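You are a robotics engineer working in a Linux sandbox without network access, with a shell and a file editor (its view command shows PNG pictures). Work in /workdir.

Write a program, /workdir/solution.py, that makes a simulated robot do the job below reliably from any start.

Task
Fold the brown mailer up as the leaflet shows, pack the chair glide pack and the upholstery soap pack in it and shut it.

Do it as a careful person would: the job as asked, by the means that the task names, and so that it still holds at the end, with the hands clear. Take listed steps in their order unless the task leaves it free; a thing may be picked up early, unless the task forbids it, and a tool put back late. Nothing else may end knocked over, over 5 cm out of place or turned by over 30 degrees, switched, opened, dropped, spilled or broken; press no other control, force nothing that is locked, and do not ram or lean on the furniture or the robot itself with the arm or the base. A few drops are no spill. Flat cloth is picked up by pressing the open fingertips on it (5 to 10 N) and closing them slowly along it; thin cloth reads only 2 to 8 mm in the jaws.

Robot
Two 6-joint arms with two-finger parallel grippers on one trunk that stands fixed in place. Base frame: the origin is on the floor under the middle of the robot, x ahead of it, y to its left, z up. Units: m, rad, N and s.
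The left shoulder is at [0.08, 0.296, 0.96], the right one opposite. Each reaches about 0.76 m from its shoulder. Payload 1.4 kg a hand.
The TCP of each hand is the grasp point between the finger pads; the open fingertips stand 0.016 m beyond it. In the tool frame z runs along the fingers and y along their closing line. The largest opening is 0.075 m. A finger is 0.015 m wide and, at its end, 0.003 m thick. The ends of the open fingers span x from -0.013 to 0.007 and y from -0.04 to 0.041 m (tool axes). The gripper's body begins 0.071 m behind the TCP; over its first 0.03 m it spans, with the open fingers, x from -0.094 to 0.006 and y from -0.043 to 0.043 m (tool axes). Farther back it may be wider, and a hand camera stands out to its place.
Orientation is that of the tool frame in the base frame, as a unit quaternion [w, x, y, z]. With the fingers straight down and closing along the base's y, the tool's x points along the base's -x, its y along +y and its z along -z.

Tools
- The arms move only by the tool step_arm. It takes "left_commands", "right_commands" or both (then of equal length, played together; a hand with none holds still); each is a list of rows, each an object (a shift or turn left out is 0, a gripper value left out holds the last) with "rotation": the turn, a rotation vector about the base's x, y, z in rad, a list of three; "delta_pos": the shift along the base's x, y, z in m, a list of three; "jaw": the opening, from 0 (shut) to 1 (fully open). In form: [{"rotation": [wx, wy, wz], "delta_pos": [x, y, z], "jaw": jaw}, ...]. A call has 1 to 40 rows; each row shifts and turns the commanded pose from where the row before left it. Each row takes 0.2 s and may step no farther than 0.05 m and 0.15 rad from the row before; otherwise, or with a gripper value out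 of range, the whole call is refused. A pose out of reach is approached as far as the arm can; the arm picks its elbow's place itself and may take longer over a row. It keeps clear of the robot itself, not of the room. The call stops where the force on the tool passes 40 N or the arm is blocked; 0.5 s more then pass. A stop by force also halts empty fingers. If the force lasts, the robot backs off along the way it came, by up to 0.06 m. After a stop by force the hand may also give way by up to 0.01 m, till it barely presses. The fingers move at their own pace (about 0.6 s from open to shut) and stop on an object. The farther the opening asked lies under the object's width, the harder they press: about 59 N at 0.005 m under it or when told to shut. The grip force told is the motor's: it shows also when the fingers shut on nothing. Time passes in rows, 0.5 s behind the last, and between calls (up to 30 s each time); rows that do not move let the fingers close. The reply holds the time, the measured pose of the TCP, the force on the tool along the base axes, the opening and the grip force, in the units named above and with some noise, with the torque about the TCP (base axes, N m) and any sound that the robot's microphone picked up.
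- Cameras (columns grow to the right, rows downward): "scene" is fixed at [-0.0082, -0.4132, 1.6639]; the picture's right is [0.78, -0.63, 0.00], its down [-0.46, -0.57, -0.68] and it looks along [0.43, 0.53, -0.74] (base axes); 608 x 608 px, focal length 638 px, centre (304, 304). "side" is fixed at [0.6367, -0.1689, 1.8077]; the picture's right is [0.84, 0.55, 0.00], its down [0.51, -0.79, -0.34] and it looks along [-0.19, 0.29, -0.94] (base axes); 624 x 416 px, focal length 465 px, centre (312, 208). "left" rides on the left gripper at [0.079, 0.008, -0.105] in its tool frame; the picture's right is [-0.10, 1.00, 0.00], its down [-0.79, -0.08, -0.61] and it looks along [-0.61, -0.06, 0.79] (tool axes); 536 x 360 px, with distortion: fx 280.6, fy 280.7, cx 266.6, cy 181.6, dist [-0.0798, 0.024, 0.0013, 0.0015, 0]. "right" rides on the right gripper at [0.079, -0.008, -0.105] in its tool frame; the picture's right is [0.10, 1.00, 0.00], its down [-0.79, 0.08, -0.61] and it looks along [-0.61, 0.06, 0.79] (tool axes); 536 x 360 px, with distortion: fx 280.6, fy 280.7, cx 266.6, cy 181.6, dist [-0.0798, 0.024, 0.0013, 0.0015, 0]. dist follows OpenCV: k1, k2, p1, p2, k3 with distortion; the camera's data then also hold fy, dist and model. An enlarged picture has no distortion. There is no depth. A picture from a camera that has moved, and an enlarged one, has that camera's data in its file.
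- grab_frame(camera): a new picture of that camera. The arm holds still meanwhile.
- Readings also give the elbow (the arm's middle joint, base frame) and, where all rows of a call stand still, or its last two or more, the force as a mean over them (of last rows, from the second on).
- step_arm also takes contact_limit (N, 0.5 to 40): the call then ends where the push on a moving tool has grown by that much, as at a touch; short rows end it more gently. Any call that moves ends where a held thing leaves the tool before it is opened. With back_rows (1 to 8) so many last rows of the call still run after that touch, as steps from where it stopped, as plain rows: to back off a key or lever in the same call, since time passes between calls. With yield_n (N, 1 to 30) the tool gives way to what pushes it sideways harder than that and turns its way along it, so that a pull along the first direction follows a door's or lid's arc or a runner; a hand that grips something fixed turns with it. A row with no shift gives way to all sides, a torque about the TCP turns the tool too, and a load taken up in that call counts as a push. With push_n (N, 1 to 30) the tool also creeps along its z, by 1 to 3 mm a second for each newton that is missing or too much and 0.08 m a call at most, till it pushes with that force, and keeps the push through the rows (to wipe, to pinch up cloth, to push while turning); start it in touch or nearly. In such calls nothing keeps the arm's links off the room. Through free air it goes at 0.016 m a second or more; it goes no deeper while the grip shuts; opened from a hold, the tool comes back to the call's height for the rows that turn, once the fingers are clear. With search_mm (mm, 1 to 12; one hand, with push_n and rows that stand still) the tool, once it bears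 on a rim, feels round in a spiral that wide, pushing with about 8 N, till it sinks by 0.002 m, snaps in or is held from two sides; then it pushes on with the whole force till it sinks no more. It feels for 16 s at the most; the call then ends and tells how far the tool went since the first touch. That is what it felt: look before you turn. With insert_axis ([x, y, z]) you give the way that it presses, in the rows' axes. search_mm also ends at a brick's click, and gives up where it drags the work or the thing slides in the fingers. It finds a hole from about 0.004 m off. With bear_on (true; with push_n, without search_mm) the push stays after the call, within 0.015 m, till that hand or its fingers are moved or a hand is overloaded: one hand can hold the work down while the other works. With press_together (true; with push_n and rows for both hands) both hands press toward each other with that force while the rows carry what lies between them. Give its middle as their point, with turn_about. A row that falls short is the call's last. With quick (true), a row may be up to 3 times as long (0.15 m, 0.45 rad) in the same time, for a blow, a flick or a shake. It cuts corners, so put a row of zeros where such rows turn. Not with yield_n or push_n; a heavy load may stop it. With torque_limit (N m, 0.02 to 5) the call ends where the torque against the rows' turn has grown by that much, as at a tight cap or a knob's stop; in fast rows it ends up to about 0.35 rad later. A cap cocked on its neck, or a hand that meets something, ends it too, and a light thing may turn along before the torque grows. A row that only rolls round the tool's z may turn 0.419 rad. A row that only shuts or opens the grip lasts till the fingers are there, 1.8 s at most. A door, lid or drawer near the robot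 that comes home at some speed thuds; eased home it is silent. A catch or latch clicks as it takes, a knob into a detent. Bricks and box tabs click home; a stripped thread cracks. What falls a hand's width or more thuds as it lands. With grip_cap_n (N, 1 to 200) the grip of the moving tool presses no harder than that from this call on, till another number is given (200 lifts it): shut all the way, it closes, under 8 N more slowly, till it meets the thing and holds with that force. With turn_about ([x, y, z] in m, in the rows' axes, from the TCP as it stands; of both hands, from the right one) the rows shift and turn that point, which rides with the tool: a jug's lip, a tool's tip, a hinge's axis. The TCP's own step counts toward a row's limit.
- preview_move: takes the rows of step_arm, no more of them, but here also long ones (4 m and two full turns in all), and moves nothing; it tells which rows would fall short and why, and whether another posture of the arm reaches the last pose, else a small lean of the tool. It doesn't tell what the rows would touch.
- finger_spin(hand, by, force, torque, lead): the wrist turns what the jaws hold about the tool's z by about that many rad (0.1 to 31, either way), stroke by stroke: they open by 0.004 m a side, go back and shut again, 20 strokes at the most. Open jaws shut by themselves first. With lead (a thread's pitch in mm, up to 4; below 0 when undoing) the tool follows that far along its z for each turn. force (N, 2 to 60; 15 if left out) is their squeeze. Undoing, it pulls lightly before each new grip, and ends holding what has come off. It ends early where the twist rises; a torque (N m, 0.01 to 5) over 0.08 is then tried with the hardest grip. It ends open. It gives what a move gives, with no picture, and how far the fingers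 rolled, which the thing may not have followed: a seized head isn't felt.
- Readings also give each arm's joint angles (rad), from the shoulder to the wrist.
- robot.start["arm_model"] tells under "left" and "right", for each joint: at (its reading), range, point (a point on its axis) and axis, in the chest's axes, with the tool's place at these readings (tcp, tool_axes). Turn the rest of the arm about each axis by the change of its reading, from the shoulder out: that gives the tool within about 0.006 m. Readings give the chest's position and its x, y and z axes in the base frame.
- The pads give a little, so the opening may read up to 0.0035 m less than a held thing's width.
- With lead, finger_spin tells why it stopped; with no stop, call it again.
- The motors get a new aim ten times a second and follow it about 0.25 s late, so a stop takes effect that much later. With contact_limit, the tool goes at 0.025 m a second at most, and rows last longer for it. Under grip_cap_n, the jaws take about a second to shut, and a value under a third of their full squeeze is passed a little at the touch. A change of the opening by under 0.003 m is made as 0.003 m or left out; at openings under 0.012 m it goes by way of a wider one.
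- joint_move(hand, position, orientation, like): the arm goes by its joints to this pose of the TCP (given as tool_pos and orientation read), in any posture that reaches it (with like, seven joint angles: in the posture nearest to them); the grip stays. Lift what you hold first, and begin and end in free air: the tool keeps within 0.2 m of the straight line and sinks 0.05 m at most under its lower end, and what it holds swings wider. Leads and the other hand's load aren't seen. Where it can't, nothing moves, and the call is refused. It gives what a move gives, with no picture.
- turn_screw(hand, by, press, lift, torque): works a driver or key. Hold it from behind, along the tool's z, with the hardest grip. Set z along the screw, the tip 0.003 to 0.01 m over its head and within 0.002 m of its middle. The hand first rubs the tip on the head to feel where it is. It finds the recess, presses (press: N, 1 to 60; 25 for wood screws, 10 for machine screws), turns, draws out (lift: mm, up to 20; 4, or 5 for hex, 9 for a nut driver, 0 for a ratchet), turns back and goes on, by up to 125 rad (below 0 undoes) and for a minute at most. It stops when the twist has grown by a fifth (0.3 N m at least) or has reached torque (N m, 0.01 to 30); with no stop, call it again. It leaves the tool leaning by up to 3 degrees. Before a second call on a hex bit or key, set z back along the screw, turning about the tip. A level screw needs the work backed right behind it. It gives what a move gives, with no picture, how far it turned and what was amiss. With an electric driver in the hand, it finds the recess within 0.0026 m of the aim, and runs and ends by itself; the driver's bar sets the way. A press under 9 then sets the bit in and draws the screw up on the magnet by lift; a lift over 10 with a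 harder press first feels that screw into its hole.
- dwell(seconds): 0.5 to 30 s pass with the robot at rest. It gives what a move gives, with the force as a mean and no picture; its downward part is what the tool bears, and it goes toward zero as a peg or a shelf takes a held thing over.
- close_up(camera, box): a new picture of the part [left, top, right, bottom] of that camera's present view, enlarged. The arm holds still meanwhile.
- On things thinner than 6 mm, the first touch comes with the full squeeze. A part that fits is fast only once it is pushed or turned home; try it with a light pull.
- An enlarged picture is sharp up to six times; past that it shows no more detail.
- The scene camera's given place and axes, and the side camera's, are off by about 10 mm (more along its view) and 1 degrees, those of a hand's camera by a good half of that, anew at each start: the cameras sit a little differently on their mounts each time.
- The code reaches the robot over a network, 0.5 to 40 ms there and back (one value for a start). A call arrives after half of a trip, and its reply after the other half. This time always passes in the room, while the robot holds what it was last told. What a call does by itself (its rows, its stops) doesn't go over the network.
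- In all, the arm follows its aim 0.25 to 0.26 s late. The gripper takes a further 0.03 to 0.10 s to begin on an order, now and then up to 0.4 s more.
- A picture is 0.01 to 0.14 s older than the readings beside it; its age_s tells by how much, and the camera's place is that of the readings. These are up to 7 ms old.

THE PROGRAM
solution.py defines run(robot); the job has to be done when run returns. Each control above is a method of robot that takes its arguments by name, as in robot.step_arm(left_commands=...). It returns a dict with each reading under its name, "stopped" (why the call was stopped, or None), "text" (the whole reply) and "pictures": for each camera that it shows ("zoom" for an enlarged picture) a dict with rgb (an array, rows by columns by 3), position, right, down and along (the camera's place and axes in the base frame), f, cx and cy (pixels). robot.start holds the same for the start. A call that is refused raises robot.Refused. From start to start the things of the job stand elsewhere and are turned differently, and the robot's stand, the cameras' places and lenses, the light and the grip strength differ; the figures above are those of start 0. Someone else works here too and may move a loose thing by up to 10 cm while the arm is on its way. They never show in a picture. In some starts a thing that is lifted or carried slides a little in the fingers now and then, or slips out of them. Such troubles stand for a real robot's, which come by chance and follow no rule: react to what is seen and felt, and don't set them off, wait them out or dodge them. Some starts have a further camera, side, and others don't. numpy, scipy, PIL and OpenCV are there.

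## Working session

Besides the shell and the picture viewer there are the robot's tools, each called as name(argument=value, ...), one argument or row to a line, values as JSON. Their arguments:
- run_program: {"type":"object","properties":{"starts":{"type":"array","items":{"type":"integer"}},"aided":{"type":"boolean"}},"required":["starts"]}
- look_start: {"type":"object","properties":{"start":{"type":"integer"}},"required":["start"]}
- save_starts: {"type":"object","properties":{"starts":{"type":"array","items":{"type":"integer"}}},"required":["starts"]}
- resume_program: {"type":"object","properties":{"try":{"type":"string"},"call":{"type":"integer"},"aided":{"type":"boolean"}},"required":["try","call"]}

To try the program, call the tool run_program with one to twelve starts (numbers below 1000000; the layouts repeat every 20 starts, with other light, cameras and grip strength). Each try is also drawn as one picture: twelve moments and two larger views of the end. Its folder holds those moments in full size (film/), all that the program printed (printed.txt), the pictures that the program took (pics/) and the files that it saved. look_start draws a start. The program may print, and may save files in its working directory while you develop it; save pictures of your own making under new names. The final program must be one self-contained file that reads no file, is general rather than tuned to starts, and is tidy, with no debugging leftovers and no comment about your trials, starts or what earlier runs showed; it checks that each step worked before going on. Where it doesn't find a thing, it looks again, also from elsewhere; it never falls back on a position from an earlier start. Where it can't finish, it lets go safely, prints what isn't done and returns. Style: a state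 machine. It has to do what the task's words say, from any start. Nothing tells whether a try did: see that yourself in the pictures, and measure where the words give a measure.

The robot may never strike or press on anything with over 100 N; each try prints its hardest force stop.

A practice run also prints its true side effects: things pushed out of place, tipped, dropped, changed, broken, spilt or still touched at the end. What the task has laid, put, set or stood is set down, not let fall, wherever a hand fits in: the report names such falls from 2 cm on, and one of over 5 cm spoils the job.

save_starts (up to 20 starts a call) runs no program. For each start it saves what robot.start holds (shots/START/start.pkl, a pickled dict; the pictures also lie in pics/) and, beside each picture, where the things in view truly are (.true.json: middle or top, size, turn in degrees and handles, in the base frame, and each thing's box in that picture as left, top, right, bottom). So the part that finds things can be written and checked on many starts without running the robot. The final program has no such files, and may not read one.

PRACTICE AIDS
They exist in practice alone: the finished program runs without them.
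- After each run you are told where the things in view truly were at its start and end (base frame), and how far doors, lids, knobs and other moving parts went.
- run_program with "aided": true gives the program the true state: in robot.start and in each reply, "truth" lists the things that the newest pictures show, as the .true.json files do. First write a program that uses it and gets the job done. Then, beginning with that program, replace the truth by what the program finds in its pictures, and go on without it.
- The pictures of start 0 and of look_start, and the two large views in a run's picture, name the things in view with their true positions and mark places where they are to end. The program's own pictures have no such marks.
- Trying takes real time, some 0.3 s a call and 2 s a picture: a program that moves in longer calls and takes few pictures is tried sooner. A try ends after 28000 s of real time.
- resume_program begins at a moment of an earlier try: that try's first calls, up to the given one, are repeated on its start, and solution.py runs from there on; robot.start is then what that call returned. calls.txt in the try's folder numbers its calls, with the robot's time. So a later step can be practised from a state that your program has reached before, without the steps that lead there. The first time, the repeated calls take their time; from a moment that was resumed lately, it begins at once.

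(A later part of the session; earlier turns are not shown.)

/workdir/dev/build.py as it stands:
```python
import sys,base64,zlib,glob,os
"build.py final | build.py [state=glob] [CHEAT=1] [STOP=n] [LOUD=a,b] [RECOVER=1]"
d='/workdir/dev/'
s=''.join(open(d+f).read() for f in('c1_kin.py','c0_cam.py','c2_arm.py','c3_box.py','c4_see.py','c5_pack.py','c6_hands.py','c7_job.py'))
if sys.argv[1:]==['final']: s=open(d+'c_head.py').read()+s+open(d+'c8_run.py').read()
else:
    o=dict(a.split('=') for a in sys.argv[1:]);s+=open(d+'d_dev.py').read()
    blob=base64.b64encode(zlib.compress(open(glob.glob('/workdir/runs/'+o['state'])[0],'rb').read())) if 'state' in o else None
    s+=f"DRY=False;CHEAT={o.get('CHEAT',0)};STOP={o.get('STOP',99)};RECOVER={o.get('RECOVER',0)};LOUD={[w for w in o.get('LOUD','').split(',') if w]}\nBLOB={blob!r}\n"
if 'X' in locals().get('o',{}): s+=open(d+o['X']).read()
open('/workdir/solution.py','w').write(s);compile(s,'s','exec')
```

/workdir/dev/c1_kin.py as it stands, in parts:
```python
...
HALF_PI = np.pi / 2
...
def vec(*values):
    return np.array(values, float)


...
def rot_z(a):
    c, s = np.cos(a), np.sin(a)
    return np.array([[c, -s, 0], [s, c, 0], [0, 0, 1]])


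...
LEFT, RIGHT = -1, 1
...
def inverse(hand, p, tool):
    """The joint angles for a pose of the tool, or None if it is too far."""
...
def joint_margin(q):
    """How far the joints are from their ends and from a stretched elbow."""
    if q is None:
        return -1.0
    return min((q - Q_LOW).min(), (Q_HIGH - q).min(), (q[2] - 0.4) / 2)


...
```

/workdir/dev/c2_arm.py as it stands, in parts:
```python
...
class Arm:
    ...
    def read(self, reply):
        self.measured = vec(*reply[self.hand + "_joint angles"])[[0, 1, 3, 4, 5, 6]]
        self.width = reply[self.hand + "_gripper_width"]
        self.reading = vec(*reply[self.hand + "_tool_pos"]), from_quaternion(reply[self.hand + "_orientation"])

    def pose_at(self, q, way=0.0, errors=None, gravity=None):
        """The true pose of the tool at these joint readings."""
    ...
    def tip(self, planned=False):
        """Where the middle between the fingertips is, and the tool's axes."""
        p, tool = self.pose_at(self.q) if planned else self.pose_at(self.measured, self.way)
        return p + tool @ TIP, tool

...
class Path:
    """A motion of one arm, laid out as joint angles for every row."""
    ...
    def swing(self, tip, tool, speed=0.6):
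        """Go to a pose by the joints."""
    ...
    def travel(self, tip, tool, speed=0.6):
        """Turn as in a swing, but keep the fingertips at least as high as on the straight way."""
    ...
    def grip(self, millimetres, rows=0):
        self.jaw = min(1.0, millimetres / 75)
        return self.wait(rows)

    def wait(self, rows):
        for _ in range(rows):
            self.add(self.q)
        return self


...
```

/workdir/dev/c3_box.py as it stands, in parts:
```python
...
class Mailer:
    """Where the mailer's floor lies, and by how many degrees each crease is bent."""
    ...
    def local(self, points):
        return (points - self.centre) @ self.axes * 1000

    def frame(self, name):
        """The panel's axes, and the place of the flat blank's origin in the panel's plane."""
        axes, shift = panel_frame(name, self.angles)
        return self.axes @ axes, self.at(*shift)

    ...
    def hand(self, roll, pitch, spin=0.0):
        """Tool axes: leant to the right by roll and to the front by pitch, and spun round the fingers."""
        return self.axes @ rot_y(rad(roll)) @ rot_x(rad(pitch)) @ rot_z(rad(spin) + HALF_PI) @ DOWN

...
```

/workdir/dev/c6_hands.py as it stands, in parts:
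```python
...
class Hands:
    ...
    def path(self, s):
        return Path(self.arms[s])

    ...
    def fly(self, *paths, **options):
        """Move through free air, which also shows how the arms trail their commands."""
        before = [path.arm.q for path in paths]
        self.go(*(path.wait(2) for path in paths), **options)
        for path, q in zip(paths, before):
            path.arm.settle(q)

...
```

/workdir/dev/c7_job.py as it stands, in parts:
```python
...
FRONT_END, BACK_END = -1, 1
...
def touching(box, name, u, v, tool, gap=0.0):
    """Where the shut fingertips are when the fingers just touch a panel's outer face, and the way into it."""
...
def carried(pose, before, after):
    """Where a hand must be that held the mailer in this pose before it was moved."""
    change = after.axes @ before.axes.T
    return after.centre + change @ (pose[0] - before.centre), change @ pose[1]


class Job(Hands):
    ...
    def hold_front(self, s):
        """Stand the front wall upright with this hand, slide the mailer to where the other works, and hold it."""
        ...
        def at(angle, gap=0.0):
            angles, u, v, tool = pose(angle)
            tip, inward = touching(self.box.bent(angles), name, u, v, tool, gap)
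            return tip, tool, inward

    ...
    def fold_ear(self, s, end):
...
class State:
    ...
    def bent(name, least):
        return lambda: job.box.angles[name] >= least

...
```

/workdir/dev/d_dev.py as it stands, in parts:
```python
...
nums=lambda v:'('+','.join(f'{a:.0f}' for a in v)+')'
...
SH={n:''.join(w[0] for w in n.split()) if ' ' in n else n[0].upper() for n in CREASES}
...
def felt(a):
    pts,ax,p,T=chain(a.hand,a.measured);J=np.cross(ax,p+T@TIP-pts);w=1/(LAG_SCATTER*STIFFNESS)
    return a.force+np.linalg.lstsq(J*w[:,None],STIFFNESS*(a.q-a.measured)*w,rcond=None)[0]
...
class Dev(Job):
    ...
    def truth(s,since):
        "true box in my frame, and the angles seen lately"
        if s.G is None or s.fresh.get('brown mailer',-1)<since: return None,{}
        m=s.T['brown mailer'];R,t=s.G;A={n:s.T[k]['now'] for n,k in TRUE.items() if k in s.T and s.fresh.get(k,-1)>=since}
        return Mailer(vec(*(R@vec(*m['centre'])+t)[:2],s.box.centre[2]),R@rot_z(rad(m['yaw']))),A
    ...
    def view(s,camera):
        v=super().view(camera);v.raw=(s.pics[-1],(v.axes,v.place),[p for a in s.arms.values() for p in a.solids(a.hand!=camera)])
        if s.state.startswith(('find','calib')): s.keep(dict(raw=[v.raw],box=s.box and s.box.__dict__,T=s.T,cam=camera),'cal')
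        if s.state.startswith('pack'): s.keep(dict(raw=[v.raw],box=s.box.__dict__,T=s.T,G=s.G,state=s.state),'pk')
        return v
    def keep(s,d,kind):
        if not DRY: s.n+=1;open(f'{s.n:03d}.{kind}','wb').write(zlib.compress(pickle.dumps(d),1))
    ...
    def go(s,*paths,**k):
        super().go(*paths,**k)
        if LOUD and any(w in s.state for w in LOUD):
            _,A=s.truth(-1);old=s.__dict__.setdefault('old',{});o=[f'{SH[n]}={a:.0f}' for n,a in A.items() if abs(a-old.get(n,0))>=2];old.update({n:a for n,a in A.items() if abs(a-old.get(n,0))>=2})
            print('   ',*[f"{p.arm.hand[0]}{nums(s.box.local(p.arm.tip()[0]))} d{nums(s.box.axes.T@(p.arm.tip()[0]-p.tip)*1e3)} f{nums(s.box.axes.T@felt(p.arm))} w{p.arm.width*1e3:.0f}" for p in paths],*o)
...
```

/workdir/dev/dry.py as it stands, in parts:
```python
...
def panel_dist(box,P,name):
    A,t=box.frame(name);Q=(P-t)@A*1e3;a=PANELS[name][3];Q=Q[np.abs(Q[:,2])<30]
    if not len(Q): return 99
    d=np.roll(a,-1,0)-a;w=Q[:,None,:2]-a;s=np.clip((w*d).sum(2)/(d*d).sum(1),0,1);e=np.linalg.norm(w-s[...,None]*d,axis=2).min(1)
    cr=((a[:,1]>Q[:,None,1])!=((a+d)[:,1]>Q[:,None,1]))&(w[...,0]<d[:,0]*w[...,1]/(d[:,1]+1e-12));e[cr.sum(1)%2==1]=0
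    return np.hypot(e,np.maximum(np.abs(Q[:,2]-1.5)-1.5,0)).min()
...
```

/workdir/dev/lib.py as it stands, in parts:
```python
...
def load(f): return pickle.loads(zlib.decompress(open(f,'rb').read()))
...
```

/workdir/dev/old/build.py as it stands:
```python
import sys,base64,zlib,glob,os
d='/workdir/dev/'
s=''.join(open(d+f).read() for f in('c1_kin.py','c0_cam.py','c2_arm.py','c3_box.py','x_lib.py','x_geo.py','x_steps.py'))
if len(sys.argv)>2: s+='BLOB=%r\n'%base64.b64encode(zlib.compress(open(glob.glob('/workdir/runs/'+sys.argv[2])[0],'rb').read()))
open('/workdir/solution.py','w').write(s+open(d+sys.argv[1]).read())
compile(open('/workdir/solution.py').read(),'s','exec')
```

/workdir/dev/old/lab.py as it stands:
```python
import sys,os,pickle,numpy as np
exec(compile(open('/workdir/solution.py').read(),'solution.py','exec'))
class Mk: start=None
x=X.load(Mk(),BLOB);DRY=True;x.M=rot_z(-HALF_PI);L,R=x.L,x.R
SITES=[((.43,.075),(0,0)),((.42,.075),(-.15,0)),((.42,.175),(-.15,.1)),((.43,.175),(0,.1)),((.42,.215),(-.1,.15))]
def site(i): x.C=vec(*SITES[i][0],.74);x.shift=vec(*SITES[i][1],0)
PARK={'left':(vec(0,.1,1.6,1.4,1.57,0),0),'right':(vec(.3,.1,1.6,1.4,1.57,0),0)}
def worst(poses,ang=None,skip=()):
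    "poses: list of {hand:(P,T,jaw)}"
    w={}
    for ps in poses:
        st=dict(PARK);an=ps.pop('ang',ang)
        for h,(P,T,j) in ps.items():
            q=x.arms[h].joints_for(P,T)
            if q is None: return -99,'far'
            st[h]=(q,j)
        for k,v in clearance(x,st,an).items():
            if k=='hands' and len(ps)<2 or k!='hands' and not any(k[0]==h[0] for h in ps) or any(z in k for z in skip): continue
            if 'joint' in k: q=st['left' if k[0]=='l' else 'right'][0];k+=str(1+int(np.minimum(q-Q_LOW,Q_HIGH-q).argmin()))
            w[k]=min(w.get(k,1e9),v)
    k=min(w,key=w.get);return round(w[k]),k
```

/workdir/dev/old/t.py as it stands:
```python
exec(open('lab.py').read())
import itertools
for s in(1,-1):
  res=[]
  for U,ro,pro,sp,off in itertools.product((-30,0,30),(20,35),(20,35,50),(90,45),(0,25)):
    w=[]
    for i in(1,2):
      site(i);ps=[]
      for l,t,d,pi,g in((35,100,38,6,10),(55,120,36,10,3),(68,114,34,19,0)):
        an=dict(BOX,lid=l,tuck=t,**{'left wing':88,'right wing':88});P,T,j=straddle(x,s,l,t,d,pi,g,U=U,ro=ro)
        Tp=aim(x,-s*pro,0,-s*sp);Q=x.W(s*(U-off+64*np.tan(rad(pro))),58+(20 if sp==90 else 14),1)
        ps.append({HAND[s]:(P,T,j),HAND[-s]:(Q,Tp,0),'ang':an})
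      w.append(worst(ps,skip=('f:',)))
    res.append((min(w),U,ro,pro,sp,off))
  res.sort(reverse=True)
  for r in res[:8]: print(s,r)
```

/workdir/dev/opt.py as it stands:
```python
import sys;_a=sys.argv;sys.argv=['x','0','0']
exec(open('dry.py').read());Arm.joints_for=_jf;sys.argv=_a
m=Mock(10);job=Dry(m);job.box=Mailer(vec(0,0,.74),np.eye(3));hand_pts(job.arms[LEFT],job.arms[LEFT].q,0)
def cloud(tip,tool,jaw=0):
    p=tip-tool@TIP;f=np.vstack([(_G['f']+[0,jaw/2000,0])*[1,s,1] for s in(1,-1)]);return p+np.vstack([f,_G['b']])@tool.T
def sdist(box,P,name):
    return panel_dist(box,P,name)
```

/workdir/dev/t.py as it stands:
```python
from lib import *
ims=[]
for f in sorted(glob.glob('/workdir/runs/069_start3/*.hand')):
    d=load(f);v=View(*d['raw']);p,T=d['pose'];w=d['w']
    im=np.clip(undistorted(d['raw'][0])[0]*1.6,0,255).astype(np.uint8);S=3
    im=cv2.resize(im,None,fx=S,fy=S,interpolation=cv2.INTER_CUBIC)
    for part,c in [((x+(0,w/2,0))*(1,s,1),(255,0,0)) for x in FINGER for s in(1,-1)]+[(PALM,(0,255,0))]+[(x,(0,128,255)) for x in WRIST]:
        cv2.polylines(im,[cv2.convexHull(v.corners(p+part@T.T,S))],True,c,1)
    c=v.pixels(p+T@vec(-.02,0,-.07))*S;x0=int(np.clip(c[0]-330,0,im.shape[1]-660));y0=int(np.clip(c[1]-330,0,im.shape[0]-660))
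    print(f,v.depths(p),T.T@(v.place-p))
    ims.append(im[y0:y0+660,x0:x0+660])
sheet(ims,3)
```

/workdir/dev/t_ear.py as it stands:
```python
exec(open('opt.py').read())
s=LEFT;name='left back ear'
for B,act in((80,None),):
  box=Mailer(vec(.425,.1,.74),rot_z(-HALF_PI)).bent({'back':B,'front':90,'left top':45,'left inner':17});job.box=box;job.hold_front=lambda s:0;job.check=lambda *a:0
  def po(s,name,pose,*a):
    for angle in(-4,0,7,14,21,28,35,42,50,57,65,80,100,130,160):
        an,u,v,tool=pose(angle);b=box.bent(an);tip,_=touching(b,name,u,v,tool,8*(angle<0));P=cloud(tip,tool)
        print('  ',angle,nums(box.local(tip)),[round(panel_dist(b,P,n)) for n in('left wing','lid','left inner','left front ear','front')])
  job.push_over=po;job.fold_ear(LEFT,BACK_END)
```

```bash
cd /workdir/dev; cat > x1.py <<'E'
def experiment(j):
    j.state='x';b=Mailer(vec(.36,.0,.74),rot_z(-HALF_PI))
    j.fly(j.path(LEFT).grip(75).swing(b.at(-170,0,70),b.hand(-22,0,-90)))
    for spin,jaw in((0,0),(45,0),(90,0),(90,75),(-45,0)):
        j.fly(j.path(RIGHT).grip(jaw).travel(b.at(0,0,50),b.hand(0,0,spin)).wait(3));v=j.view('left');a=j.arms[RIGHT]
        j.keep(dict(raw=v.raw,pose=a.pose_at(a.measured,a.way),w=a.width),'hand')
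E
cat > t2.py <<'E'
from lib import *
b=Mailer(vec(.36,.0,.74),rot_z(-HALF_PI))
for r in(-22,-35,-50,-60,-70):
  T=b.hand(r,0,-90);tip=b.at(-170,0,100);cam=tip+T@vec(.08,0,-.12);d=T.T@(b.at(0,0,130)-cam);print(r,d/np.linalg.norm(d),np.linalg.norm(d),b.local(cam))
  T=b.hand(r,0,90);tip=b.at(-170,0,100);cam=tip+T@vec(.08,0,-.12);d=T.T@(b.at(0,0,130)-cam);print(r,d/np.linalg.norm(d),np.linalg.norm(d),b.local(cam))
E
python3 t2.py; grep -n "" ../runs/069_start3/calls.txt | sed -n 95,112p | cut -c1-120; grep -c . ../runs/069_start3/printed.txt; grep -o "^DRY.*" ../runs/069_start3/solution.py
```

```text
-22 [-0.847 -0.     0.531] 0.2936421934107927 [-289.127    0.     181.294]
-22 [ 0.495 -0.     0.869] 0.17941770471688503 [-140.778    0.     241.231]
-35 [-0.775 -0.     0.632] 0.30518539674005957 [-304.361    0.     152.412]
-35 [0.368 0.    0.93 ] 0.20753294048197826 [-173.297    0.     244.184]
-50 [-0.677 -0.     0.736] 0.3136676247239364 [-313.348    0.     115.851]
-50 [0.221 0.    0.975] 0.23678198026679786 [-210.502    0.     238.418]
-60 [-0.604 -0.     0.797] 0.31637123512192195 [-313.923    0.      90.718]
-60 [0.122 0.    0.993] 0.2541198822135722 [-233.923    0.     229.282]
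-70 [-0.525 -0.     0.851] 0.3166865743512831 [-310.125    0.      65.867]
-70 [0.023 0.    1.   ] 0.2695615725912907 [-255.402    0.     216.218]
17
DRY=False;CHEAT=0;STOP=99;RECOVER=0;LOUD=[]
```

```bash
cd /workdir/dev; sed -i 's/b.at(-170,0,70),b.hand(-22,0,-90)/b.at(-150,0,100),b.hand(-58,0,-90)/' x1.py; ls ../runs/065_start3/*.state ../runs/069_start3/; head -c 1500 ../runs/069_start3/printed.txt; sed -n 92,103p ../runs/069_start3/calls.txt | cut -c1-100
```

```text
../runs/065_start3/17.state
../runs/065_start3/23.state
../runs/065_start3/29.state
../runs/065_start3/35.state
../runs/065_start3/73.state
../runs/065_start3/86.state

../runs/069_start3/:
027.cal
028.hand
029.cal
030.hand
031.cal
032.hand
033.cal
034.hand
035.cal
036.hand
calls.txt
film
film.png
pics
printed.txt
solution.py
Traceback (most recent call last):
  File "solution.py", line 1911, in run
    if 'experiment' in globals(): return experiment(job)
                                         ~~~~~~~~~~^^^^^
  File "solution.py", line 1922, in experiment
    j.fly(j.path(RIGHT).grip(jaw).travel(b.at(0,0 if spin else -30,50),b.hand(0,0,spin)).wait(3));v=j.view('left');a=j.arms[RIGHT]
          ~~~~~~~~~~~~~~~~~~~~~~~~~~~~~~^^^^^^^^^^^^^^^^^^^^^^^^^^^^^^^^^^^^^^^^^^^^^^^^
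  File "solution.py", line 447, in travel
    self.swing(tip, tool, speed)
    ~~~~~~~~~~^^^^^^^^^^^^^^^^^^
  File "solution.py", line 429, in swing
    raise Unfinished(f"a place is out of the {self.arm.hand} hand's reach: {tip} {q}")
<run_path>.Unfinished: a place is out of the right hand's reach: [0.36 0.   0.79] [0.702 0.642 1.697 0.826 1.527 2.303]
```

```bash
cd /workdir/dev; python3 build.py state='065_start3/73.state' X=x1.py
```

```text
(no output)
```

resume_program(
  try="065_start3",
  call=73,
)

```text
start 3: the program ran to its end; ended at 238 s after 11 calls; force stops 0; side effects: none; picture: runs/070_start3/film.png
truly, at the start (base frame, m): brown mailer middle [0.337, 0.144, 0.741], turned -59.0 degrees; chair glide pack middle [0.479, -0.332, 0.749], turned -25.0 degrees; brown mailer inside top [0.34, 0.146, 0.743], turned -59.0 degrees; upholstery soap pack middle [0.568, -0.197, 0.749], turned -113.0 degrees; brown mailer front wall middle [0.262, 0.098, 0.741], turned to 0.0 degrees (shut 90.0, open 0.0); brown mailer left front ear middle [0.203, 0.197, 0.741], turned to -0.0 degrees (shut 90.0, open 0.0); brown mailer left outer wall middle [0.271, 0.251, 0.741], turned to -0.0 degrees (shut 90.0, open 0.0); brown mailer back wall middle [0.412, 0.19, 0.741], turned to -0.0 degrees (shut 90.0, open 0.0); brown mailer right front ear middle [0.323, 0.001, 0.741], turned to -0.0 degrees (shut 90.0, open 0.0); brown mailer right outer wall middle [0.402, 0.037, 0.741], turned to -0.0 degrees (shut 90.0, open 0.0); brown mailer left wall top middle [0.253, 0.28, 0.741], turned to 0.0 degrees (shut 90.0, open 0.0); brown mailer left back ear middle [0.351, 0.287, 0.741], turned to 0.0 degrees (shut 90.0, open 0.0); brown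 mailer right back ear middle [0.471, 0.091, 0.741], turned to 0.0 degrees (shut 90.0, open 0.0); brown mailer right wall top middle [0.42, 0.008, 0.741], turned to 0.0 degrees (shut 90.0, open 0.0); brown mailer left inner wall middle [0.235, 0.31, 0.741], turned to 0.0 degrees (shut 90.0, open 0.0); brown mailer lid middle [0.485, 0.235, 0.741], turned to -0.0 degrees (shut 90.0, open 0.0)
truly, at the end (base frame, m): brown mailer middle [0.308, 0.086, 0.742], turned -86.0 degrees; chair glide pack middle [0.479, -0.332, 0.749], turned -25.0 degrees; brown mailer inside top [0.312, 0.087, 0.743], turned -86.0 degrees; upholstery soap pack middle [0.568, -0.197, 0.749], turned -113.0 degrees; brown mailer right outer wall middle [0.316, -0.038, 0.741], turned to -0.0 degrees (shut 90.0, open 0.0); brown mailer right back ear middle [0.402, -0.023, 0.742], turned to 0.1 degrees (shut 90.0, open 0.0); brown mailer right wall top middle [0.318, -0.073, 0.742], turned to 0.4 degrees (shut 90.0, open 0.0); brown mailer left back ear middle [0.387, 0.207, 0.741], turned to -0.0 degrees (shut 90.0, open 0.0); brown mailer back wall middle [0.396, 0.092, 0.742], turned to -0.0 degrees (shut 90.0, open 0.0); brown mailer left outer wall middle [0.3, 0.211, 0.742], turned to 0.0 degrees (shut 90.0, open 0.0); brown mailer right inner wall middle [0.321, -0.107, 0.742], turned to -0.0 degrees (shut 90.0, open 0.0); brown mailer left wall top middle [0.298, 0.246, 0.742], turned to -0.0 degrees (shut 90.0, open 0.0); brown mailer right front ear middle [0.229, -0.034, 0.742], turned to 0.0 degrees (shut 90.0, open 0.0); brown mailer right lid wing middle [0.489, -0.007, 0.742], turned to 0.1 degrees (shut 90.0, open 0.0); brown mailer left inner wall middle [0.295, 0.28, 0.742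], turned to -0.0 degrees (shut 90.0, open 0.0); brown mailer front wall middle [0.22, 0.081, 0.742], turned to 0.1 degrees (shut 90.0, open 0.0)
truly, parts that move: brown mailer front wall turns from 90 (shut) to 0 (open) degrees: 0 at the start, 0 to 0.1 on the way, 0.1 at the end; brown mailer left front ear turns from 90 (shut) to 0 (open) degrees: -0 at the start, -0 to -0 on the way, 0 at the end; brown mailer left outer wall turns from 90 (shut) to 0 (open) degrees: -0 at the start, -0 to -0 on the way, 0 at the end; brown mailer back wall turns from 90 (shut) to 0 (open) degrees: -0 at the start, -0 to -0 on the way, -0 at the end; brown mailer right front ear turns from 90 (shut) to 0 (open) degrees: -0 at the start, -0 to -0 on the way, 0 at the end; brown mailer right outer wall turns from 90 (shut) to 0 (open) degrees: -0 at the start, -0 to -0 on the way, -0 at the end; brown mailer left wall top turns from 90 (shut) to 0 (open) degrees: 0 at the start, 0 to 0 on the way, -0 at the end; brown mailer left back ear turns from 90 (shut) to 0 (open) degrees: 0 at the start, 0 to 0 on the way, -0 at the end
```

```bash
cd /workdir/dev; sed -i 's/069_start3/070_start3/' t.py; python3 t.py
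```

```text
/workdir/runs/070_start3/027.hand 0.291388233551671 [-0.005  0.296 -0.036]
/workdir/runs/070_start3/028.hand 0.2921124058473045 [-0.211  0.209 -0.033]
/workdir/runs/070_start3/029.hand 0.2937102538644185 [-0.299 -0.    -0.036]
/workdir/runs/070_start3/030.hand 0.2937101737208788 [-0.299 -0.    -0.036]
/workdir/runs/070_start3/031.hand 0.2888651588451699 [ 0.205  0.21  -0.038]
```

View /workdir/v/a.png

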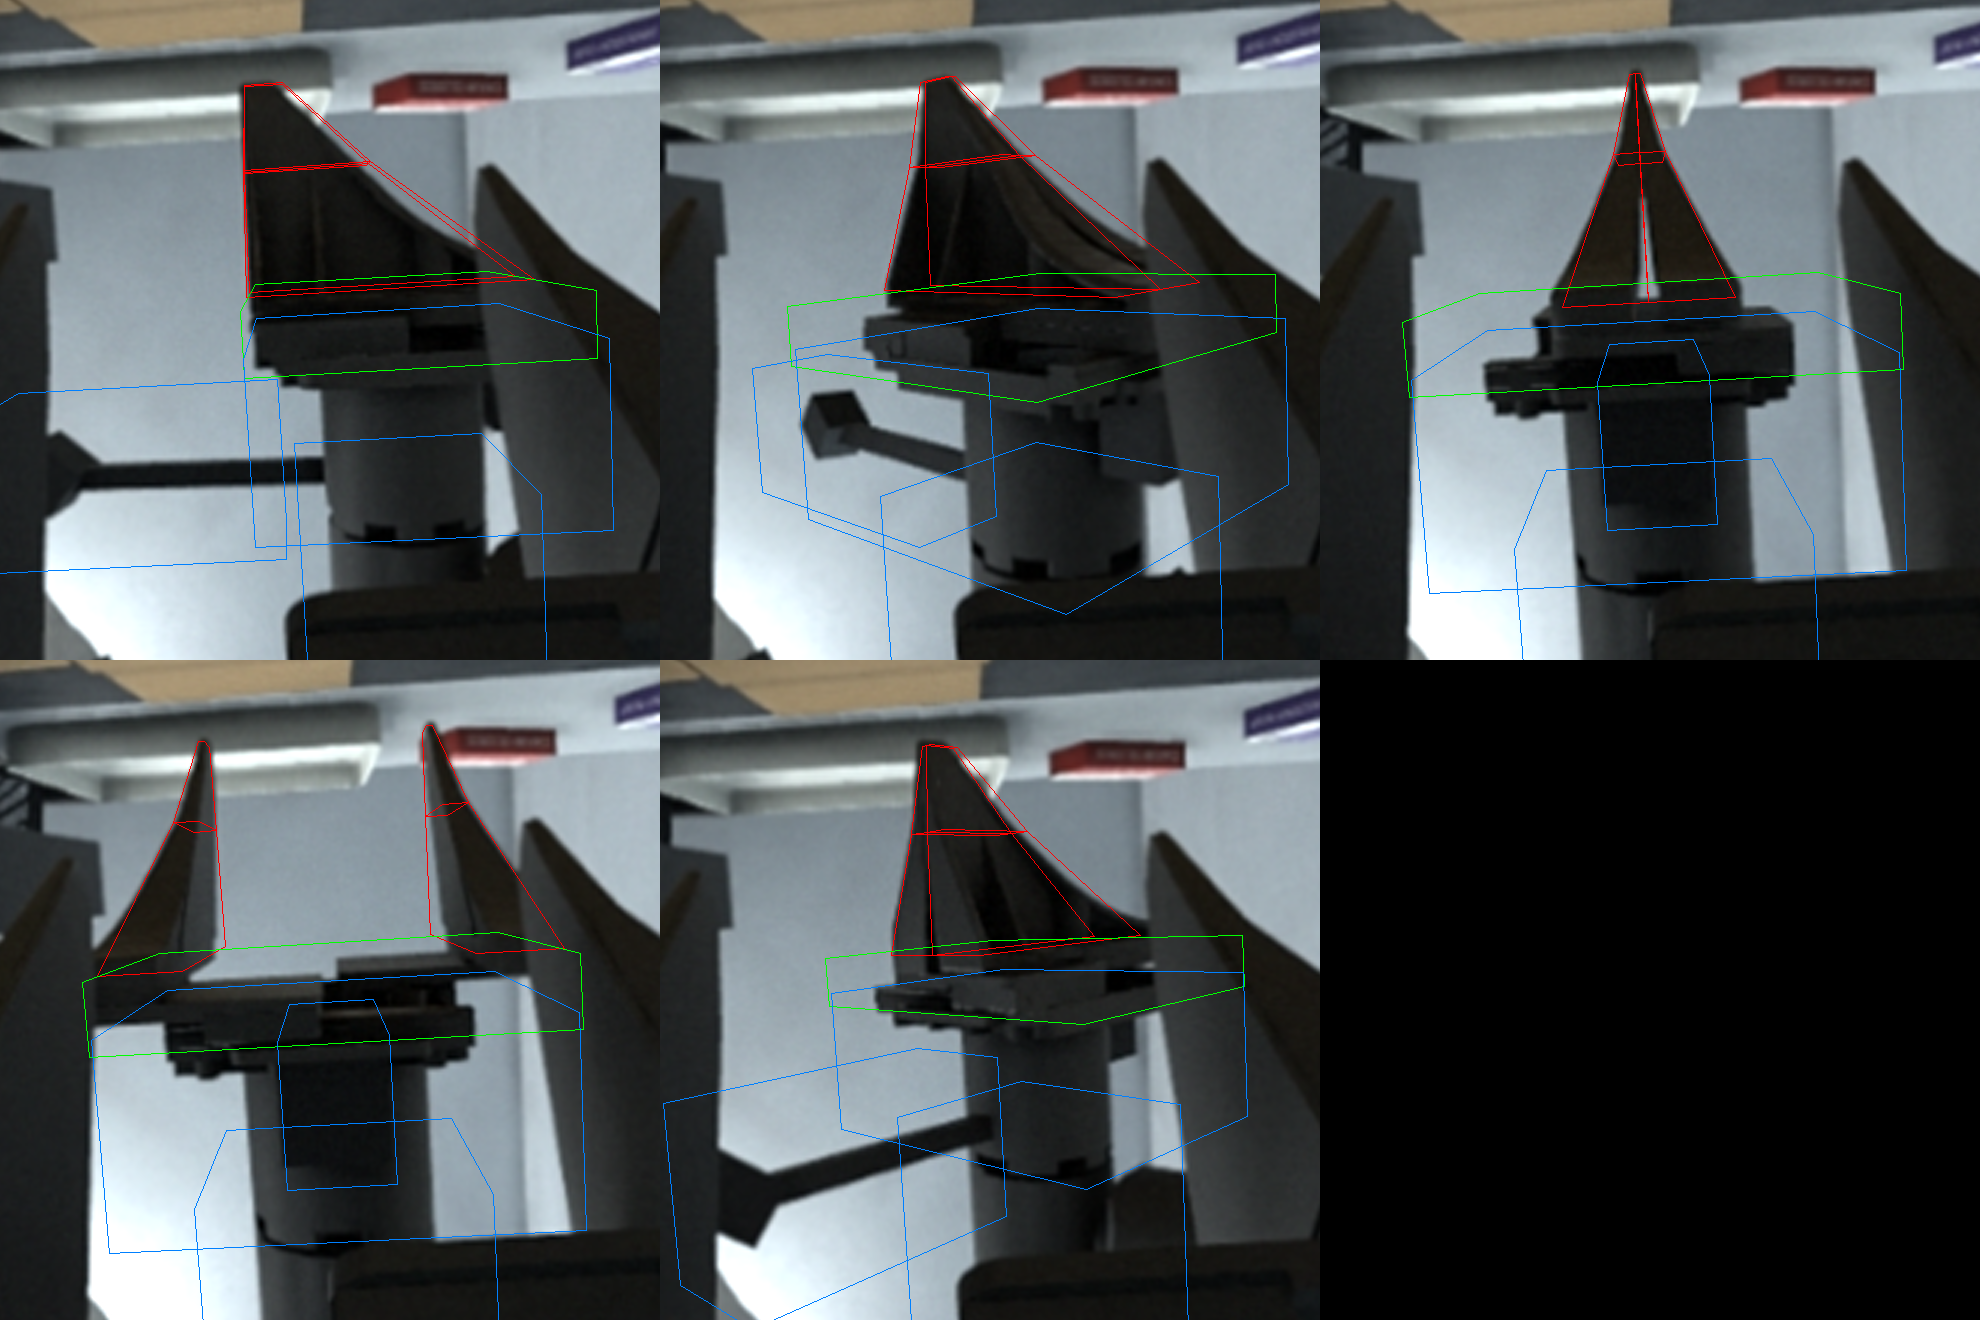

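```bash
cd /workdir/runs; cat 068*/printed.txt | head -40; echo; cat 067*/printed.txt | head -40; cd ../dev; python3 build.py; python3 t_ear.py
```

```text
[7] fold the left back ear call 123 t0
    r(77,-112,58) d(0,-3,-1) f(-0,1,-1) w41
    r(38,-76,33) d(-12,9,15) f(1,-2,-1) w2 F=55 B=80
  pinch 2.3 (-12,9,15)
    r(40,-51,34) d(-10,5,4) f(2,-1,-5) w2 F=89
    r(44,-48,33) d(-6,8,4) f(1,-1,-10) w2
    l(-193,-21,136) d(2,-1,1) f(-0,1,0) w0
  look30 369/409 moved(-6,10)y-0.9 rt=46 ri=7 | err(0,-3)y-0.3 rt:6 ri:51 lt:52 li:10
    l(-164,81,78) d(-1,0,-1) f(-0,0,0) w0
    l(-72,70,56) d(-14,14,11) f(3,2,-3) w0 F=92 B=67 lbe=89 lw=86
    l(-123,-28,115) d(-0,5,5) f(0,-1,-0) w0 B=83 lbe=52 lw=51
    l(-193,-21,135) d(2,-1,0) f(-0,0,0) w0
  look31 273/328 moved(18,-2)y-2.1 B=81 rt=39 ri=14 lbe=67 lw=47 | err(-1,0)y0.6 rfe:1 rt:6 ri:51 li:10
[7] fold the left back ear call 138 t445
    l(-142,-1,78) d(-1,0,0) f(0,0,0) w0
    l(-60,59,51) d(-2,6,6) f(1,1,-2) w0 B=57 lbe=147
    l(-123,-29,114) d(-0,7,4) f(-0,-3,2) w0 lbe=88
    l(-193,-20,135) d(2,-0,0) f(-0,0,1) w0 B=62
  look32 320/379 moved(-1,-1)y0.4 rt=34 ri=18 lbe=92 | err(-0,-0)y-0.0 rfe:1 rt:6 ri:51 lt:52 li:10
[8] fold the left front ear call 146 t480
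  look33 298/349 moved(-0,-3)y0.2 rt=30 lfe=102 | err(-0,-2)y0.2 rfe:1 rt:6 ri:51 lfe:97 lt:52 li:9
[9] fold the left flap call 154 t516
  look34 317/352 moved(-1,0)y0.1 lt=117 li=-12 | err(0,-2)y0.3 rfe:1 rt:6 ri:51 lfe:97 lt:94 li:10
[10] stand the back wall up for the left wall call 162 t548
  look35 291/337 moved(1,0)y-0.0 B=83 rt=22 lt=125 li=-20 | err(-0,-1)y0.3 B:83 rfe:1 rt:6 ri:51 lfe:97 lt:94 li:10
[11] lock the left wall call 169 t568
    l(-180,-43,85) d(2,-1,-2) f(-0,-0,0) w75 B=83 rbe=-1 lfe=97 lt=94
    r(53,-56,37) d(9,4,4) f(-3,-1,-5) w2 F=90 ro=2
    l(-127,-2,32) d(-2,-2,1) f(1,1,-1) w75
    l(-79,3,74) d(-9,3,-2) f(4,0,-0) w75 r(52,-56,33) d(10,4,3) f(-2,-0,-12) w2 B=74 lw=69 lo=79 lt=9 li=3
    l(-111,1,24) d(-36,1,17) f(7,8,-24) w45 B=68 lfe=87 lw=58 lo=51 lt=67 li=22
    l(-111,2,25) d(-29,2,17) f(4,8,-19) w44 lt=61 li=27
    l(-112,2,25) d(-21,2,17) f(4,8,-17) w44 lt=58 li=30
    l(-112,2,24) d(-21,2,16) f(3,8,-16) w46 lo=48 lt=68 li=21
    l(-112,2,23) d(-22,2,15) f(3,7,-15) w46
    l(-112,2,23) d(-22,2,15) f(3,7,-15) w46
    l(-113,-49,110) d(-20,11,-10) f(5,-9,14) w33 F=92 lfe=91 lo=90 lt=2 li=3
  stop stopped in row 14 (left hand): the held thing left the tool; the commanded pose is now the
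lock the left wall: a motion was stopped: stopped in row 14 (left hand): the held thing left the tool; the commanded pose is now the measured one
HALT

[7] fold the left back ear call 123 t0
    r(77,-113,59) d(0,-3,-0) f(-1,1,-1) w41
    r(37,-75,34) d(-13,10,17) f(1,-2,-1) w2 F=54 B=79
  pinch 2.3 (-13,10,17)
    r(41,-53,35) d(-9,3,6) f(2,-1,-6) w2 F=89
    r(45,-46,35) d(-5,10,5) f(1,-2,-11) w2
    l(-193,-20,135) d(2,0,0) f(-0,0,0) w0
  look30 372/418 moved(-4,12)y-1.4 rt=47 ri=7 lt=58 li=3 | err(2,-3)y0.2 rt:6 ri:51 lt:52 li:10
    l(-169,82,73) d(-0,0,-1) f(-1,1,1) w0
    l(-102,66,48) d(-44,18,9) f(8,4,-4) w0 F=92 B=89 lbe=30 lw=11
    l(-130,-32,117) d(-2,7,7) f(1,-0,-1) w0 B=82 lw=1
    l(-195,-20,137) d(0,-0,2) f(0,-0,-1) w0
  look31 308/362 moved(18,-5)y-1.0 F=94 lbe=17 li=-1 | err(0,-0)y0.2 rfe:1 rt:7 ri:52 lt:52 li:10
[7] fold the left back ear call 138 t441
    l(-173,65,78) d(-2,-0,1) f(0,0,-0) w0 lbe=17
    l(-63,53,45) d(-4,8,7) f(1,1,-1) w0 B=65 L=-1 lbe=136 lt=49
    l(-130,-37,114) d(-2,7,4) f(-0,-2,1) w0 lbe=82
    l(-194,-18,136) d(1,2,1) f(-0,0,0) w0
  look32 310/357 moved(1,2)y-1.4 B=65 lbe=87 lt=58 | err(-1,-1)y-0.2 rfe:1 rt:6 ri:52 lbe:82 lt:49 li:8
[8] fold the left front ear call 146 t477
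    l(-145,-98,93) d(-2,0,1) f(0,1,-2) w0 rbe=-1
    l(-66,-31,33) d(-4,-4,-0) f(1,-1,-1) w0 lfe=157
    l(-122,-35,111) d(-2,7,1) f(0,-1,-0) w0 lfe=94
    l(-194,-19,137) d(1,1,2) f(0,-0,-0) w0
  look33 282/340 moved(0,-1)y1.1 lfe=99 lt=52 | err(1,0)y-0.1 rfe:1 rt:6 ri:52 lfe:94
[9] fold the left flap call 154 t512
    l(-227,-24,74) d(2,1,-0) f(-0,-0,1) w0
    l(-114,-1,17) d(-4,-1,-0) f(1,0,-3) w0 lfe=104 lbe=101 lt=152 li=18
    l(-176,-24,111) d(-3,4,1) f(0,-0,-0) w0 lfe=94 lbe=82 lt=92 li=10
    l(-194,-19,137) d(1,1,2) f(-0,-0,-0) w0
  look34 276/335 moved(-1,0)y0.1 lt=82 li=27 | err(-0,1)y-0.0 rfe:1 rt:6 ri:52 lt:92 li:10
[10] stand the back wall up for the left wall call 162 t545
    l(-158,2,200) d(2,2,-0) f(-0,-1,0) w0
    l(-102,138,183) d(-0,3,1) f(-1,-1,0) w0
    l(-111,103,202) d(-1,4,-2) f(-0,-1,0) w0 B=83 L=1
    l(-194,-18,137) d(1,2,2) f(0,-0,-0) w0
  look35 253/301 moved(1,0)y-0.1 B=83 lt=77 li=34 | err(1,1)y-0.1 B:83 rfe:1 rt:6 ri:52 lt:92 li:10
[11] lock the left wall call 169 t565
    l(-182,-41,86) d(0,1,-0) f(0,-0,-0) w75
    r(51,-59,38) d(11,5,4) f(-4,-1,-5) w2 F=90 ro=2
   -4 (-129,88,37) [13, 51, 21, 88, 111]
   0 (-130,77,39) [18, 50, 17, 74, 94]
   7 (-131,71,40) [21, 50, 16, 64, 83]
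   14 (-131,65,41) [23, 50, 16, 53, 68]
   21 (-131,58,42) [25, 49, 17, 44, 55]
   28 (-130,52,42) [26, 49, 17, 39, 48]
   35 (-129,49,42) [27, 49, 14, 34, 41]
   42 (-128,44,43) [28, 50, 13, 30, 35]
   50 (-125,40,43) [25, 49, 15, 31, 35]
   57 (-121,35,43) [23, 47, 17, 35, 36]
   65 (-116,32,44) [28, 44, 22, 38, 51]
   80 (-104,28,46) [99, 99, 41, 36, 40]
   100 (-88,29,48) [99, 99, 99, 41, 40]
   130 (-71,38,49) [32, 30, 99, 26, 32]
   160 (-58,54,45) [23, 16, 99, 11, 14]
```

```bash
cd /workdir/dev; cat > x1.py <<'E'
def experiment(j):
    j.state='x';go=j.go
    def slow(*paths,**k):
        n=max(len(p.rows) for p in paths)
        if len(paths)>1 or n<20: return go(*paths,**k)
        p=paths[0];rows=p.rows
        for a in range(0,n,3):
            q=Path(p.arm);q.rows=rows[a:a+3];go(q,**k);t,A=j.truth(-1);r=p.arm
            print(nums(j.box.local(r.tip(True)[0])),'d',nums(j.box.axes.T@(r.tip()[0]-r.tip(True)[0])*1e3),'f',nums(j.box.axes.T@felt(r)),'box',nums(j.box.local(t.centre)[:2]),round(np.degrees(t.yaw-j.box.yaw),1),*[f'{SH[n]}={A.get(n,-99):.0f}' for n in('back','lid','left back ear','left wing')])
        raise SystemExit
    j.hold_front(RIGHT);j.go=slow
    try: j.fold_ear(LEFT,BACK_END)
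    except SystemExit: pass
E
python3 build.py state='066*/123.state' X=x1.py
```

```text
(no output)
```

resume_program(
  try="066_start10",
  call=123,
  aided=true,
)

```text
start 10: the program ran to its end; ended at 421 s after 21 calls; force stops 0; side effects: mailer front is still touched; mailer left back ear is still touched; mailer left dust is still touched; picture: runs/071_start10/film.png
truly, at the start (base frame, m): brown mailer middle [0.357, 0.26, 0.741], turned -91.0 degrees; chair glide pack middle [0.608, -0.143, 0.749], turned 125.0 degrees; brown mailer inside top [0.361, 0.26, 0.743], turned -91.0 degrees; upholstery soap pack middle [0.599, -0.032, 0.749], turned 128.0 degrees; brown mailer left outer wall middle [0.358, 0.385, 0.741], turned to -0.0 degrees (shut 90.0, open 0.0); brown mailer left front ear middle [0.271, 0.376, 0.741], turned to -0.0 degrees (shut 90.0, open 0.0); brown mailer left wall top middle [0.358, 0.42, 0.741], turned to 0.0 degrees (shut 90.0, open 0.0); brown mailer front wall middle [0.269, 0.261, 0.741], turned to 0.0 degrees (shut 90.0, open 0.0); brown mailer left back ear middle [0.444, 0.374, 0.741], turned to 0.0 degrees (shut 90.0, open 0.0); brown mailer back wall middle [0.445, 0.259, 0.741], turned to -0.0 degrees (shut 90.0, open 0.0); brown mailer left inner wall middle [0.359, 0.454, 0.741], turned to 0.0 degrees (shut 90.0, open 0.0); brown mailer left lid wing middle [0.532, 0.363, 0.741], turned to 0.0 degrees (shut 90.0, open 0.0); brown mailer right outer wall middle [0.355, 0.135, 0.741], turned to -0.0 degrees (shut 90.0, open 0.0); brown mailer lid middle [0.531, 0.258, 0.741], turned to -0.0 degrees (shut 90.0, open 0.0); brown mailer right front ear middle [0.269, 0.146, 0.741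], turned to -0.0 degrees (shut 90.0, open 0.0); brown mailer right back ear middle [0.442, 0.144, 0.741], turned to 0.0 degrees (shut 90.0, open 0.0)
truly, at the end (base frame, m): brown mailer middle [0.432, 0.206, 0.741], turned -89.0 degrees; chair glide pack middle [0.608, -0.143, 0.749], turned 125.0 degrees; brown mailer inside top [0.436, 0.206, 0.743], turned -89.0 degrees; upholstery soap pack middle [0.599, -0.032, 0.749], turned 128.0 degrees; brown mailer left back ear middle [0.477, 0.296, 0.779], turned to 91.6 degrees (shut 90.0, open 0.0); brown mailer right front ear middle [0.379, 0.09, 0.772], turned to 1.2 degrees (shut 90.0, open 0.0); brown mailer front wall middle [0.377, 0.205, 0.773], turned to 91.2 degrees (shut 90.0, open 0.0); brown mailer left lid wing middle [0.512, 0.29, 0.859], turned to 88.6 degrees (shut 90.0, open 0.0); brown mailer left outer wall middle [0.431, 0.331, 0.741], turned to 0.0 degrees (shut 90.0, open 0.0); brown mailer right outer wall middle [0.434, 0.081, 0.742], turned to 0.8 degrees (shut 90.0, open 0.0); brown mailer left inner wall middle [0.43, 0.381, 0.774], turned to 9.6 degrees (shut 90.0, open 0.0); brown mailer back wall middle [0.502, 0.207, 0.77], turned to 66.2 degrees (shut 90.0, open 0.0); brown mailer left wall top middle [0.43, 0.365, 0.744], turned to 51.9 degrees (shut 90.0, open 0.0); brown mailer lid middle [0.534, 0.208, 0.85], turned to 2.3 degrees (shut 90.0, open 0.0); brown mailer left front ear middle [0.375, 0.32, 0.772], turned to 1.1 degrees (shut 90.0, open 0.0); brown mailer right wall top middle [0.435, 0.046, 0.743], turned to 6.3 degrees (shut 90.0, open 0.0)
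truly, parts that move: brown mailer left outer wall turns from 90 (shut) to 0 (open) degrees: -0 at the start, -0.4 to 0.7 on the way, 0 at the end; brown mailer left front ear turns from 90 (shut) to 0 (open) degrees: -0 at the start, -0 to 1.3 on the way, 1.1 at the end; brown mailer left wall top turns from 90 (shut) to 0 (open) degrees: 0 at the start, 0 to 52.5 on the way, 51.9 at the end; brown mailer front wall turns from 90 (shut) to 0 (open) degrees: 0 at the start, 0 to 92.2 on the way, 91.2 at the end; brown mailer left back ear turns from 90 (shut) to 0 (open) degrees: 0 at the start, -1.3 to 91.7 on the way, 91.6 at the end; brown mailer back wall turns from 90 (shut) to 0 (open) degrees: -0 at the start, -0 to 97 on the way, 66.2 at the end; brown mailer left inner wall turns from 90 (shut) to 0 (open) degrees: 0 at the start, 0 to 9.6 on the way, 9.6 at the end; brown mailer left lid wing turns from 90 (shut) to 0 (open) degrees: 0 at the start, 0 to 88.6 on the way, 88.6 at the end
  pinch 2.3 (-12,9,15)
  look30 351/407 moved(-5,10)y-0.7 rt=46 ri=7 | err(1,-3)y-0.1 rt:6 ri:51 lt:52 li:10
(-137,87,46) d (0,-3,0) f (-1,1,0) box (-1,3) 0.1 B=78 L=1 lbe=-1 lw=0
(-130,81,38) d (5,-9,-6) f (-1,2,1) box (-1,2) 0.1 B=83 L=1 lbe=8 lw=0
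(-132,66,41) d (4,-6,-2) f (-0,1,1) box (-1,2) 0.1 B=95 L=1 lbe=13 lw=0
(-131,56,42) d (2,-4,-3) f (0,-0,0) box (-2,1) 1.1 B=97 L=1 lbe=20 lw=0
(-129,50,43) d (-2,1,-1) f (1,-1,1) box (-2,-0) 2.1 B=97 L=1 lbe=20 lw=0
(-126,43,43) d (-7,6,3) f (2,-1,0) box (-2,-1) 2.1 B=97 L=1 lbe=20 lw=0
(-120,36,44) d (-12,11,7) f (3,-1,-1) box (-2,-1) 2.1 B=97 L=1 lbe=20 lw=0
(-110,31,46) d (-18,13,9) f (4,0,-3) box (-1,-3) 2.1 B=97 L=1 lbe=20 lw=1
(-91,30,49) d (-18,7,2) f (5,1,-1) box (15,-3) -1.9 B=92 L=1 lbe=41 lw=37
(-78,34,50) d (-11,9,7) f (3,1,-2) box (15,-3) -1.9 B=81 L=0 lbe=70 lw=70
(-66,43,49) d (-11,10,9) f (3,2,-3) box (15,-3) -1.9 B=74 L=2 lbe=88 lw=84
(-58,56,45) d (-17,12,9) f (3,2,-3) box (15,-3) -1.9 B=66 L=2 lbe=92 lw=88
(-58,56,45) d (-18,13,9) f (4,2,-2) box (15,-3) -1.9 B=66 L=2 lbe=92 lw=89
```

```bash
cd /workdir/dev; cat > t.py <<'E'
exec(open('opt.py').read())
import itertools
s=LEFT;name='left back ear'
half=int(sys.argv[1])
base=Mailer(vec(.425,.1,.74),rot_z(-HALF_PI)).bent({'back':80,'front':90,'left top':50,'left inner':12})
sites=[Mailer(vec(.425,.018,.74),rot_z(-HALF_PI)),Mailer(vec(.43,.22,.74),rot_z(-HALF_PI+rad(4)))]
holder=cKDTree(cloud(base.at(50,-56.5,29.5),base.hand(29,0,90)))
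arm=job.arms[LEFT]
R=(0,10,20,30,40,50);P=(-8,4,16,28,40,50);S=(-90,-60,-30,0,30,60,90,120);V=(80,91);AN=(-4,6,14,25,40,55,70,90,120,160)
F=np.vstack([_G['f']*[1,k,1] for k in(1,-1)])[::2];H=np.vstack([F,_G['b']])
def ev(angle,roll,pitch,spin,v):
    tool=base.hand(s*roll,pitch,s*spin);u=np.interp(angle,(0,60),(130.3,126.3))
    b=base.bent({name:angle});tip,_=touching(b,name,s*u,v,tool)
    axes=b.frame(name)[0];pts=SHUT_FINGERS@(axes.T@tool).T+(s*u,v,0);o=PANELS[name][3].astype(np.float32)
    over=np.array([cv2.pointPolygonTest(o,(p[0],p[1]),False)>=0 for p in pts]);c=pts[over][pts[over,2].argmax()]
    h,lever=c[1]-56.5,abs(c[0])-90.3
    give=15*h/max(lever,15)*cos(angle)*np.clip(angle/12,0,1)*(1+.001*angle)
    worst=99;who=''
    for dB in(-6,6):
        b=base.bent({name:angle,'back':80+max(give,-22)+dB});tip,_=touching(b,name,s*u,v,tool,8*(angle<0));Q=tip-tool@TIP+H@tool.T
        for n in('left wing','lid','left inner','left front ear','front'):
            d=panel_dist(b,Q,n)+(4 if n in('front','left front ear','left inner') else 0)
            if d<worst: worst,who=d,n
        if worst<3: return worst,who,give
    d=1e3*holder.query(Q[::2],distance_upper_bound=.08)[0].min()
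    if d<worst: worst,who=d,'holder'
    for st in sites:
        t,T=carried((tip,tool),base,st);q=inverse('left',t-T@TIP,T)
        d=1e3*min(.3*joint_margin(q),(t+T@vec(.08,0,-.12))[0]-.2)
        if d<worst: worst,who=d,'reach'
    if lever<25: worst,who=min(worst,5),'lever'
    return worst,who,give
if half>=0:
    out={}
    for angle in AN[half::2]:
        for k in itertools.product(R,P,S,V): out[(angle,)+k]=ev(angle,*k)
    pickle.dump(out,open(f'/tmp/ear{half}.pk','wb'))
E
export OMP_NUM_THREADS=1; time (python3 t.py 0 & python3 t.py 1; wait)
cat > t2.py <<'E'
import pickle,numpy as np,itertools
o={**pickle.load(open('/tmp/ear0.pk','rb')),**pickle.load(open('/tmp/ear1.pk','rb'))}
R=(0,10,20,30,40,50);P=(-8,4,16,28,40,50);S=(-90,-60,-30,0,30,60,90,120);V=(80,91);AN=(-4,6,14,25,40,55,70,90,120,160)
K=list(itertools.product(R,P,S,V));X=np.array(K)/[10,12,30,11];D=np.abs(X[:,None]-X).max(2);M=np.abs(X[:,None]-X).sum(2)
for lo,hi in((-90,-60),(-30,30),(30,120),(-90,120)):
    cost=lambda a:np.array([np.exp(-o[(a,)+k][0]/6)*100+(1e3 if not lo<=k[2]<=hi and a<30 else 0) for k in K])
    c=cost(AN[0]);bk=[]
    for a in AN[1:]:
        t=c[:,None]+.3*M+1e4*(D>1.01);bk.append(t.argmin(0));c=t.min(0)+cost(a)
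    i=c.argmin();path=[i]
    for b in bk[::-1]: path.append(b[path[-1]])
    print(lo,hi,round(c[i],1))
    for a,i in zip(AN,path[::-1]): w=o[(a,)+K[i]];print('   ',a,K[i],round(w[0]),w[1],round(w[2]))
E
python3 t2.py
```

```text
-90 -60 143.9
    -4 (40, 4, -60, 91) 17 left wing 0
    6 (30, 4, -60, 91) 12 left inner 8
    14 (30, 16, -60, 91) 4 left inner 15
    25 (30, 28, -60, 91) 4 left inner 13
    40 (20, 40, -30, 91) 15 left wing 12
    55 (10, 50, -30, 91) 22 left inner 8
    70 (10, 50, 0, 91) 29 left front ear 4
    90 (10, 50, 0, 91) 26 left front ear 0
    120 (10, 40, 0, 91) 34 front -10
    160 (10, 28, 30, 80) 19 lid -25
-30 30 61.4
    -4 (50, 4, 30, 91) 23 left wing 0
    6 (40, 4, 0, 91) 15 left inner 8
    14 (40, 16, 0, 91) 13 left inner 14
    25 (30, 28, -30, 91) 10 left inner 11
    40 (20, 40, -30, 91) 15 left wing 12
    55 (10, 50, -30, 91) 22 left inner 8
    70 (10, 50, 0, 91) 29 left front ear 4
    90 (10, 50, 0, 91) 26 left front ear 0
    120 (10, 40, 0, 91) 34 front -10
    160 (10, 28, 30, 80) 19 lid -25
30 120 121.1
    -4 (50, 4, 30, 91) 23 left wing 0
    6 (50, 4, 30, 91) 9 left inner 6
    14 (40, -8, 30, 91) 12 left wing 13
    25 (50, 4, 30, 91) 4 left inner 11
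    40 (40, 16, 0, 91) 14 left inner 11
    55 (30, 28, -30, 91) 13 left inner 9
    70 (20, 40, -30, 91) 25 left inner 5
    90 (20, 40, -30, 91) 27 left front ear 0
    120 (20, 28, -60, 91) 28 holder -7
    160 (20, 16, -90, 91) 20 reach -15
-90 120 61.4
    -4 (50, 4, 30, 91) 23 left wing 0
    6 (40, 4, 0, 91) 15 left inner 8
    14 (40, 16, 0, 91) 13 left inner 14
    25 (30, 28, -30, 91) 10 left inner 11
    40 (20, 40, -30, 91) 15 left wing 12
    55 (10, 50, -30, 91) 22 left inner 8
    70 (10, 50, 0, 91) 29 left front ear 4
    90 (10, 50, 0, 91) 26 left front ear 0
    120 (10, 40, 0, 91) 34 front -10
    160 (10, 28, 30, 80) 19 lid -25
real	1m7.033s
user	1m35.662s
sys	0m0.934s
```

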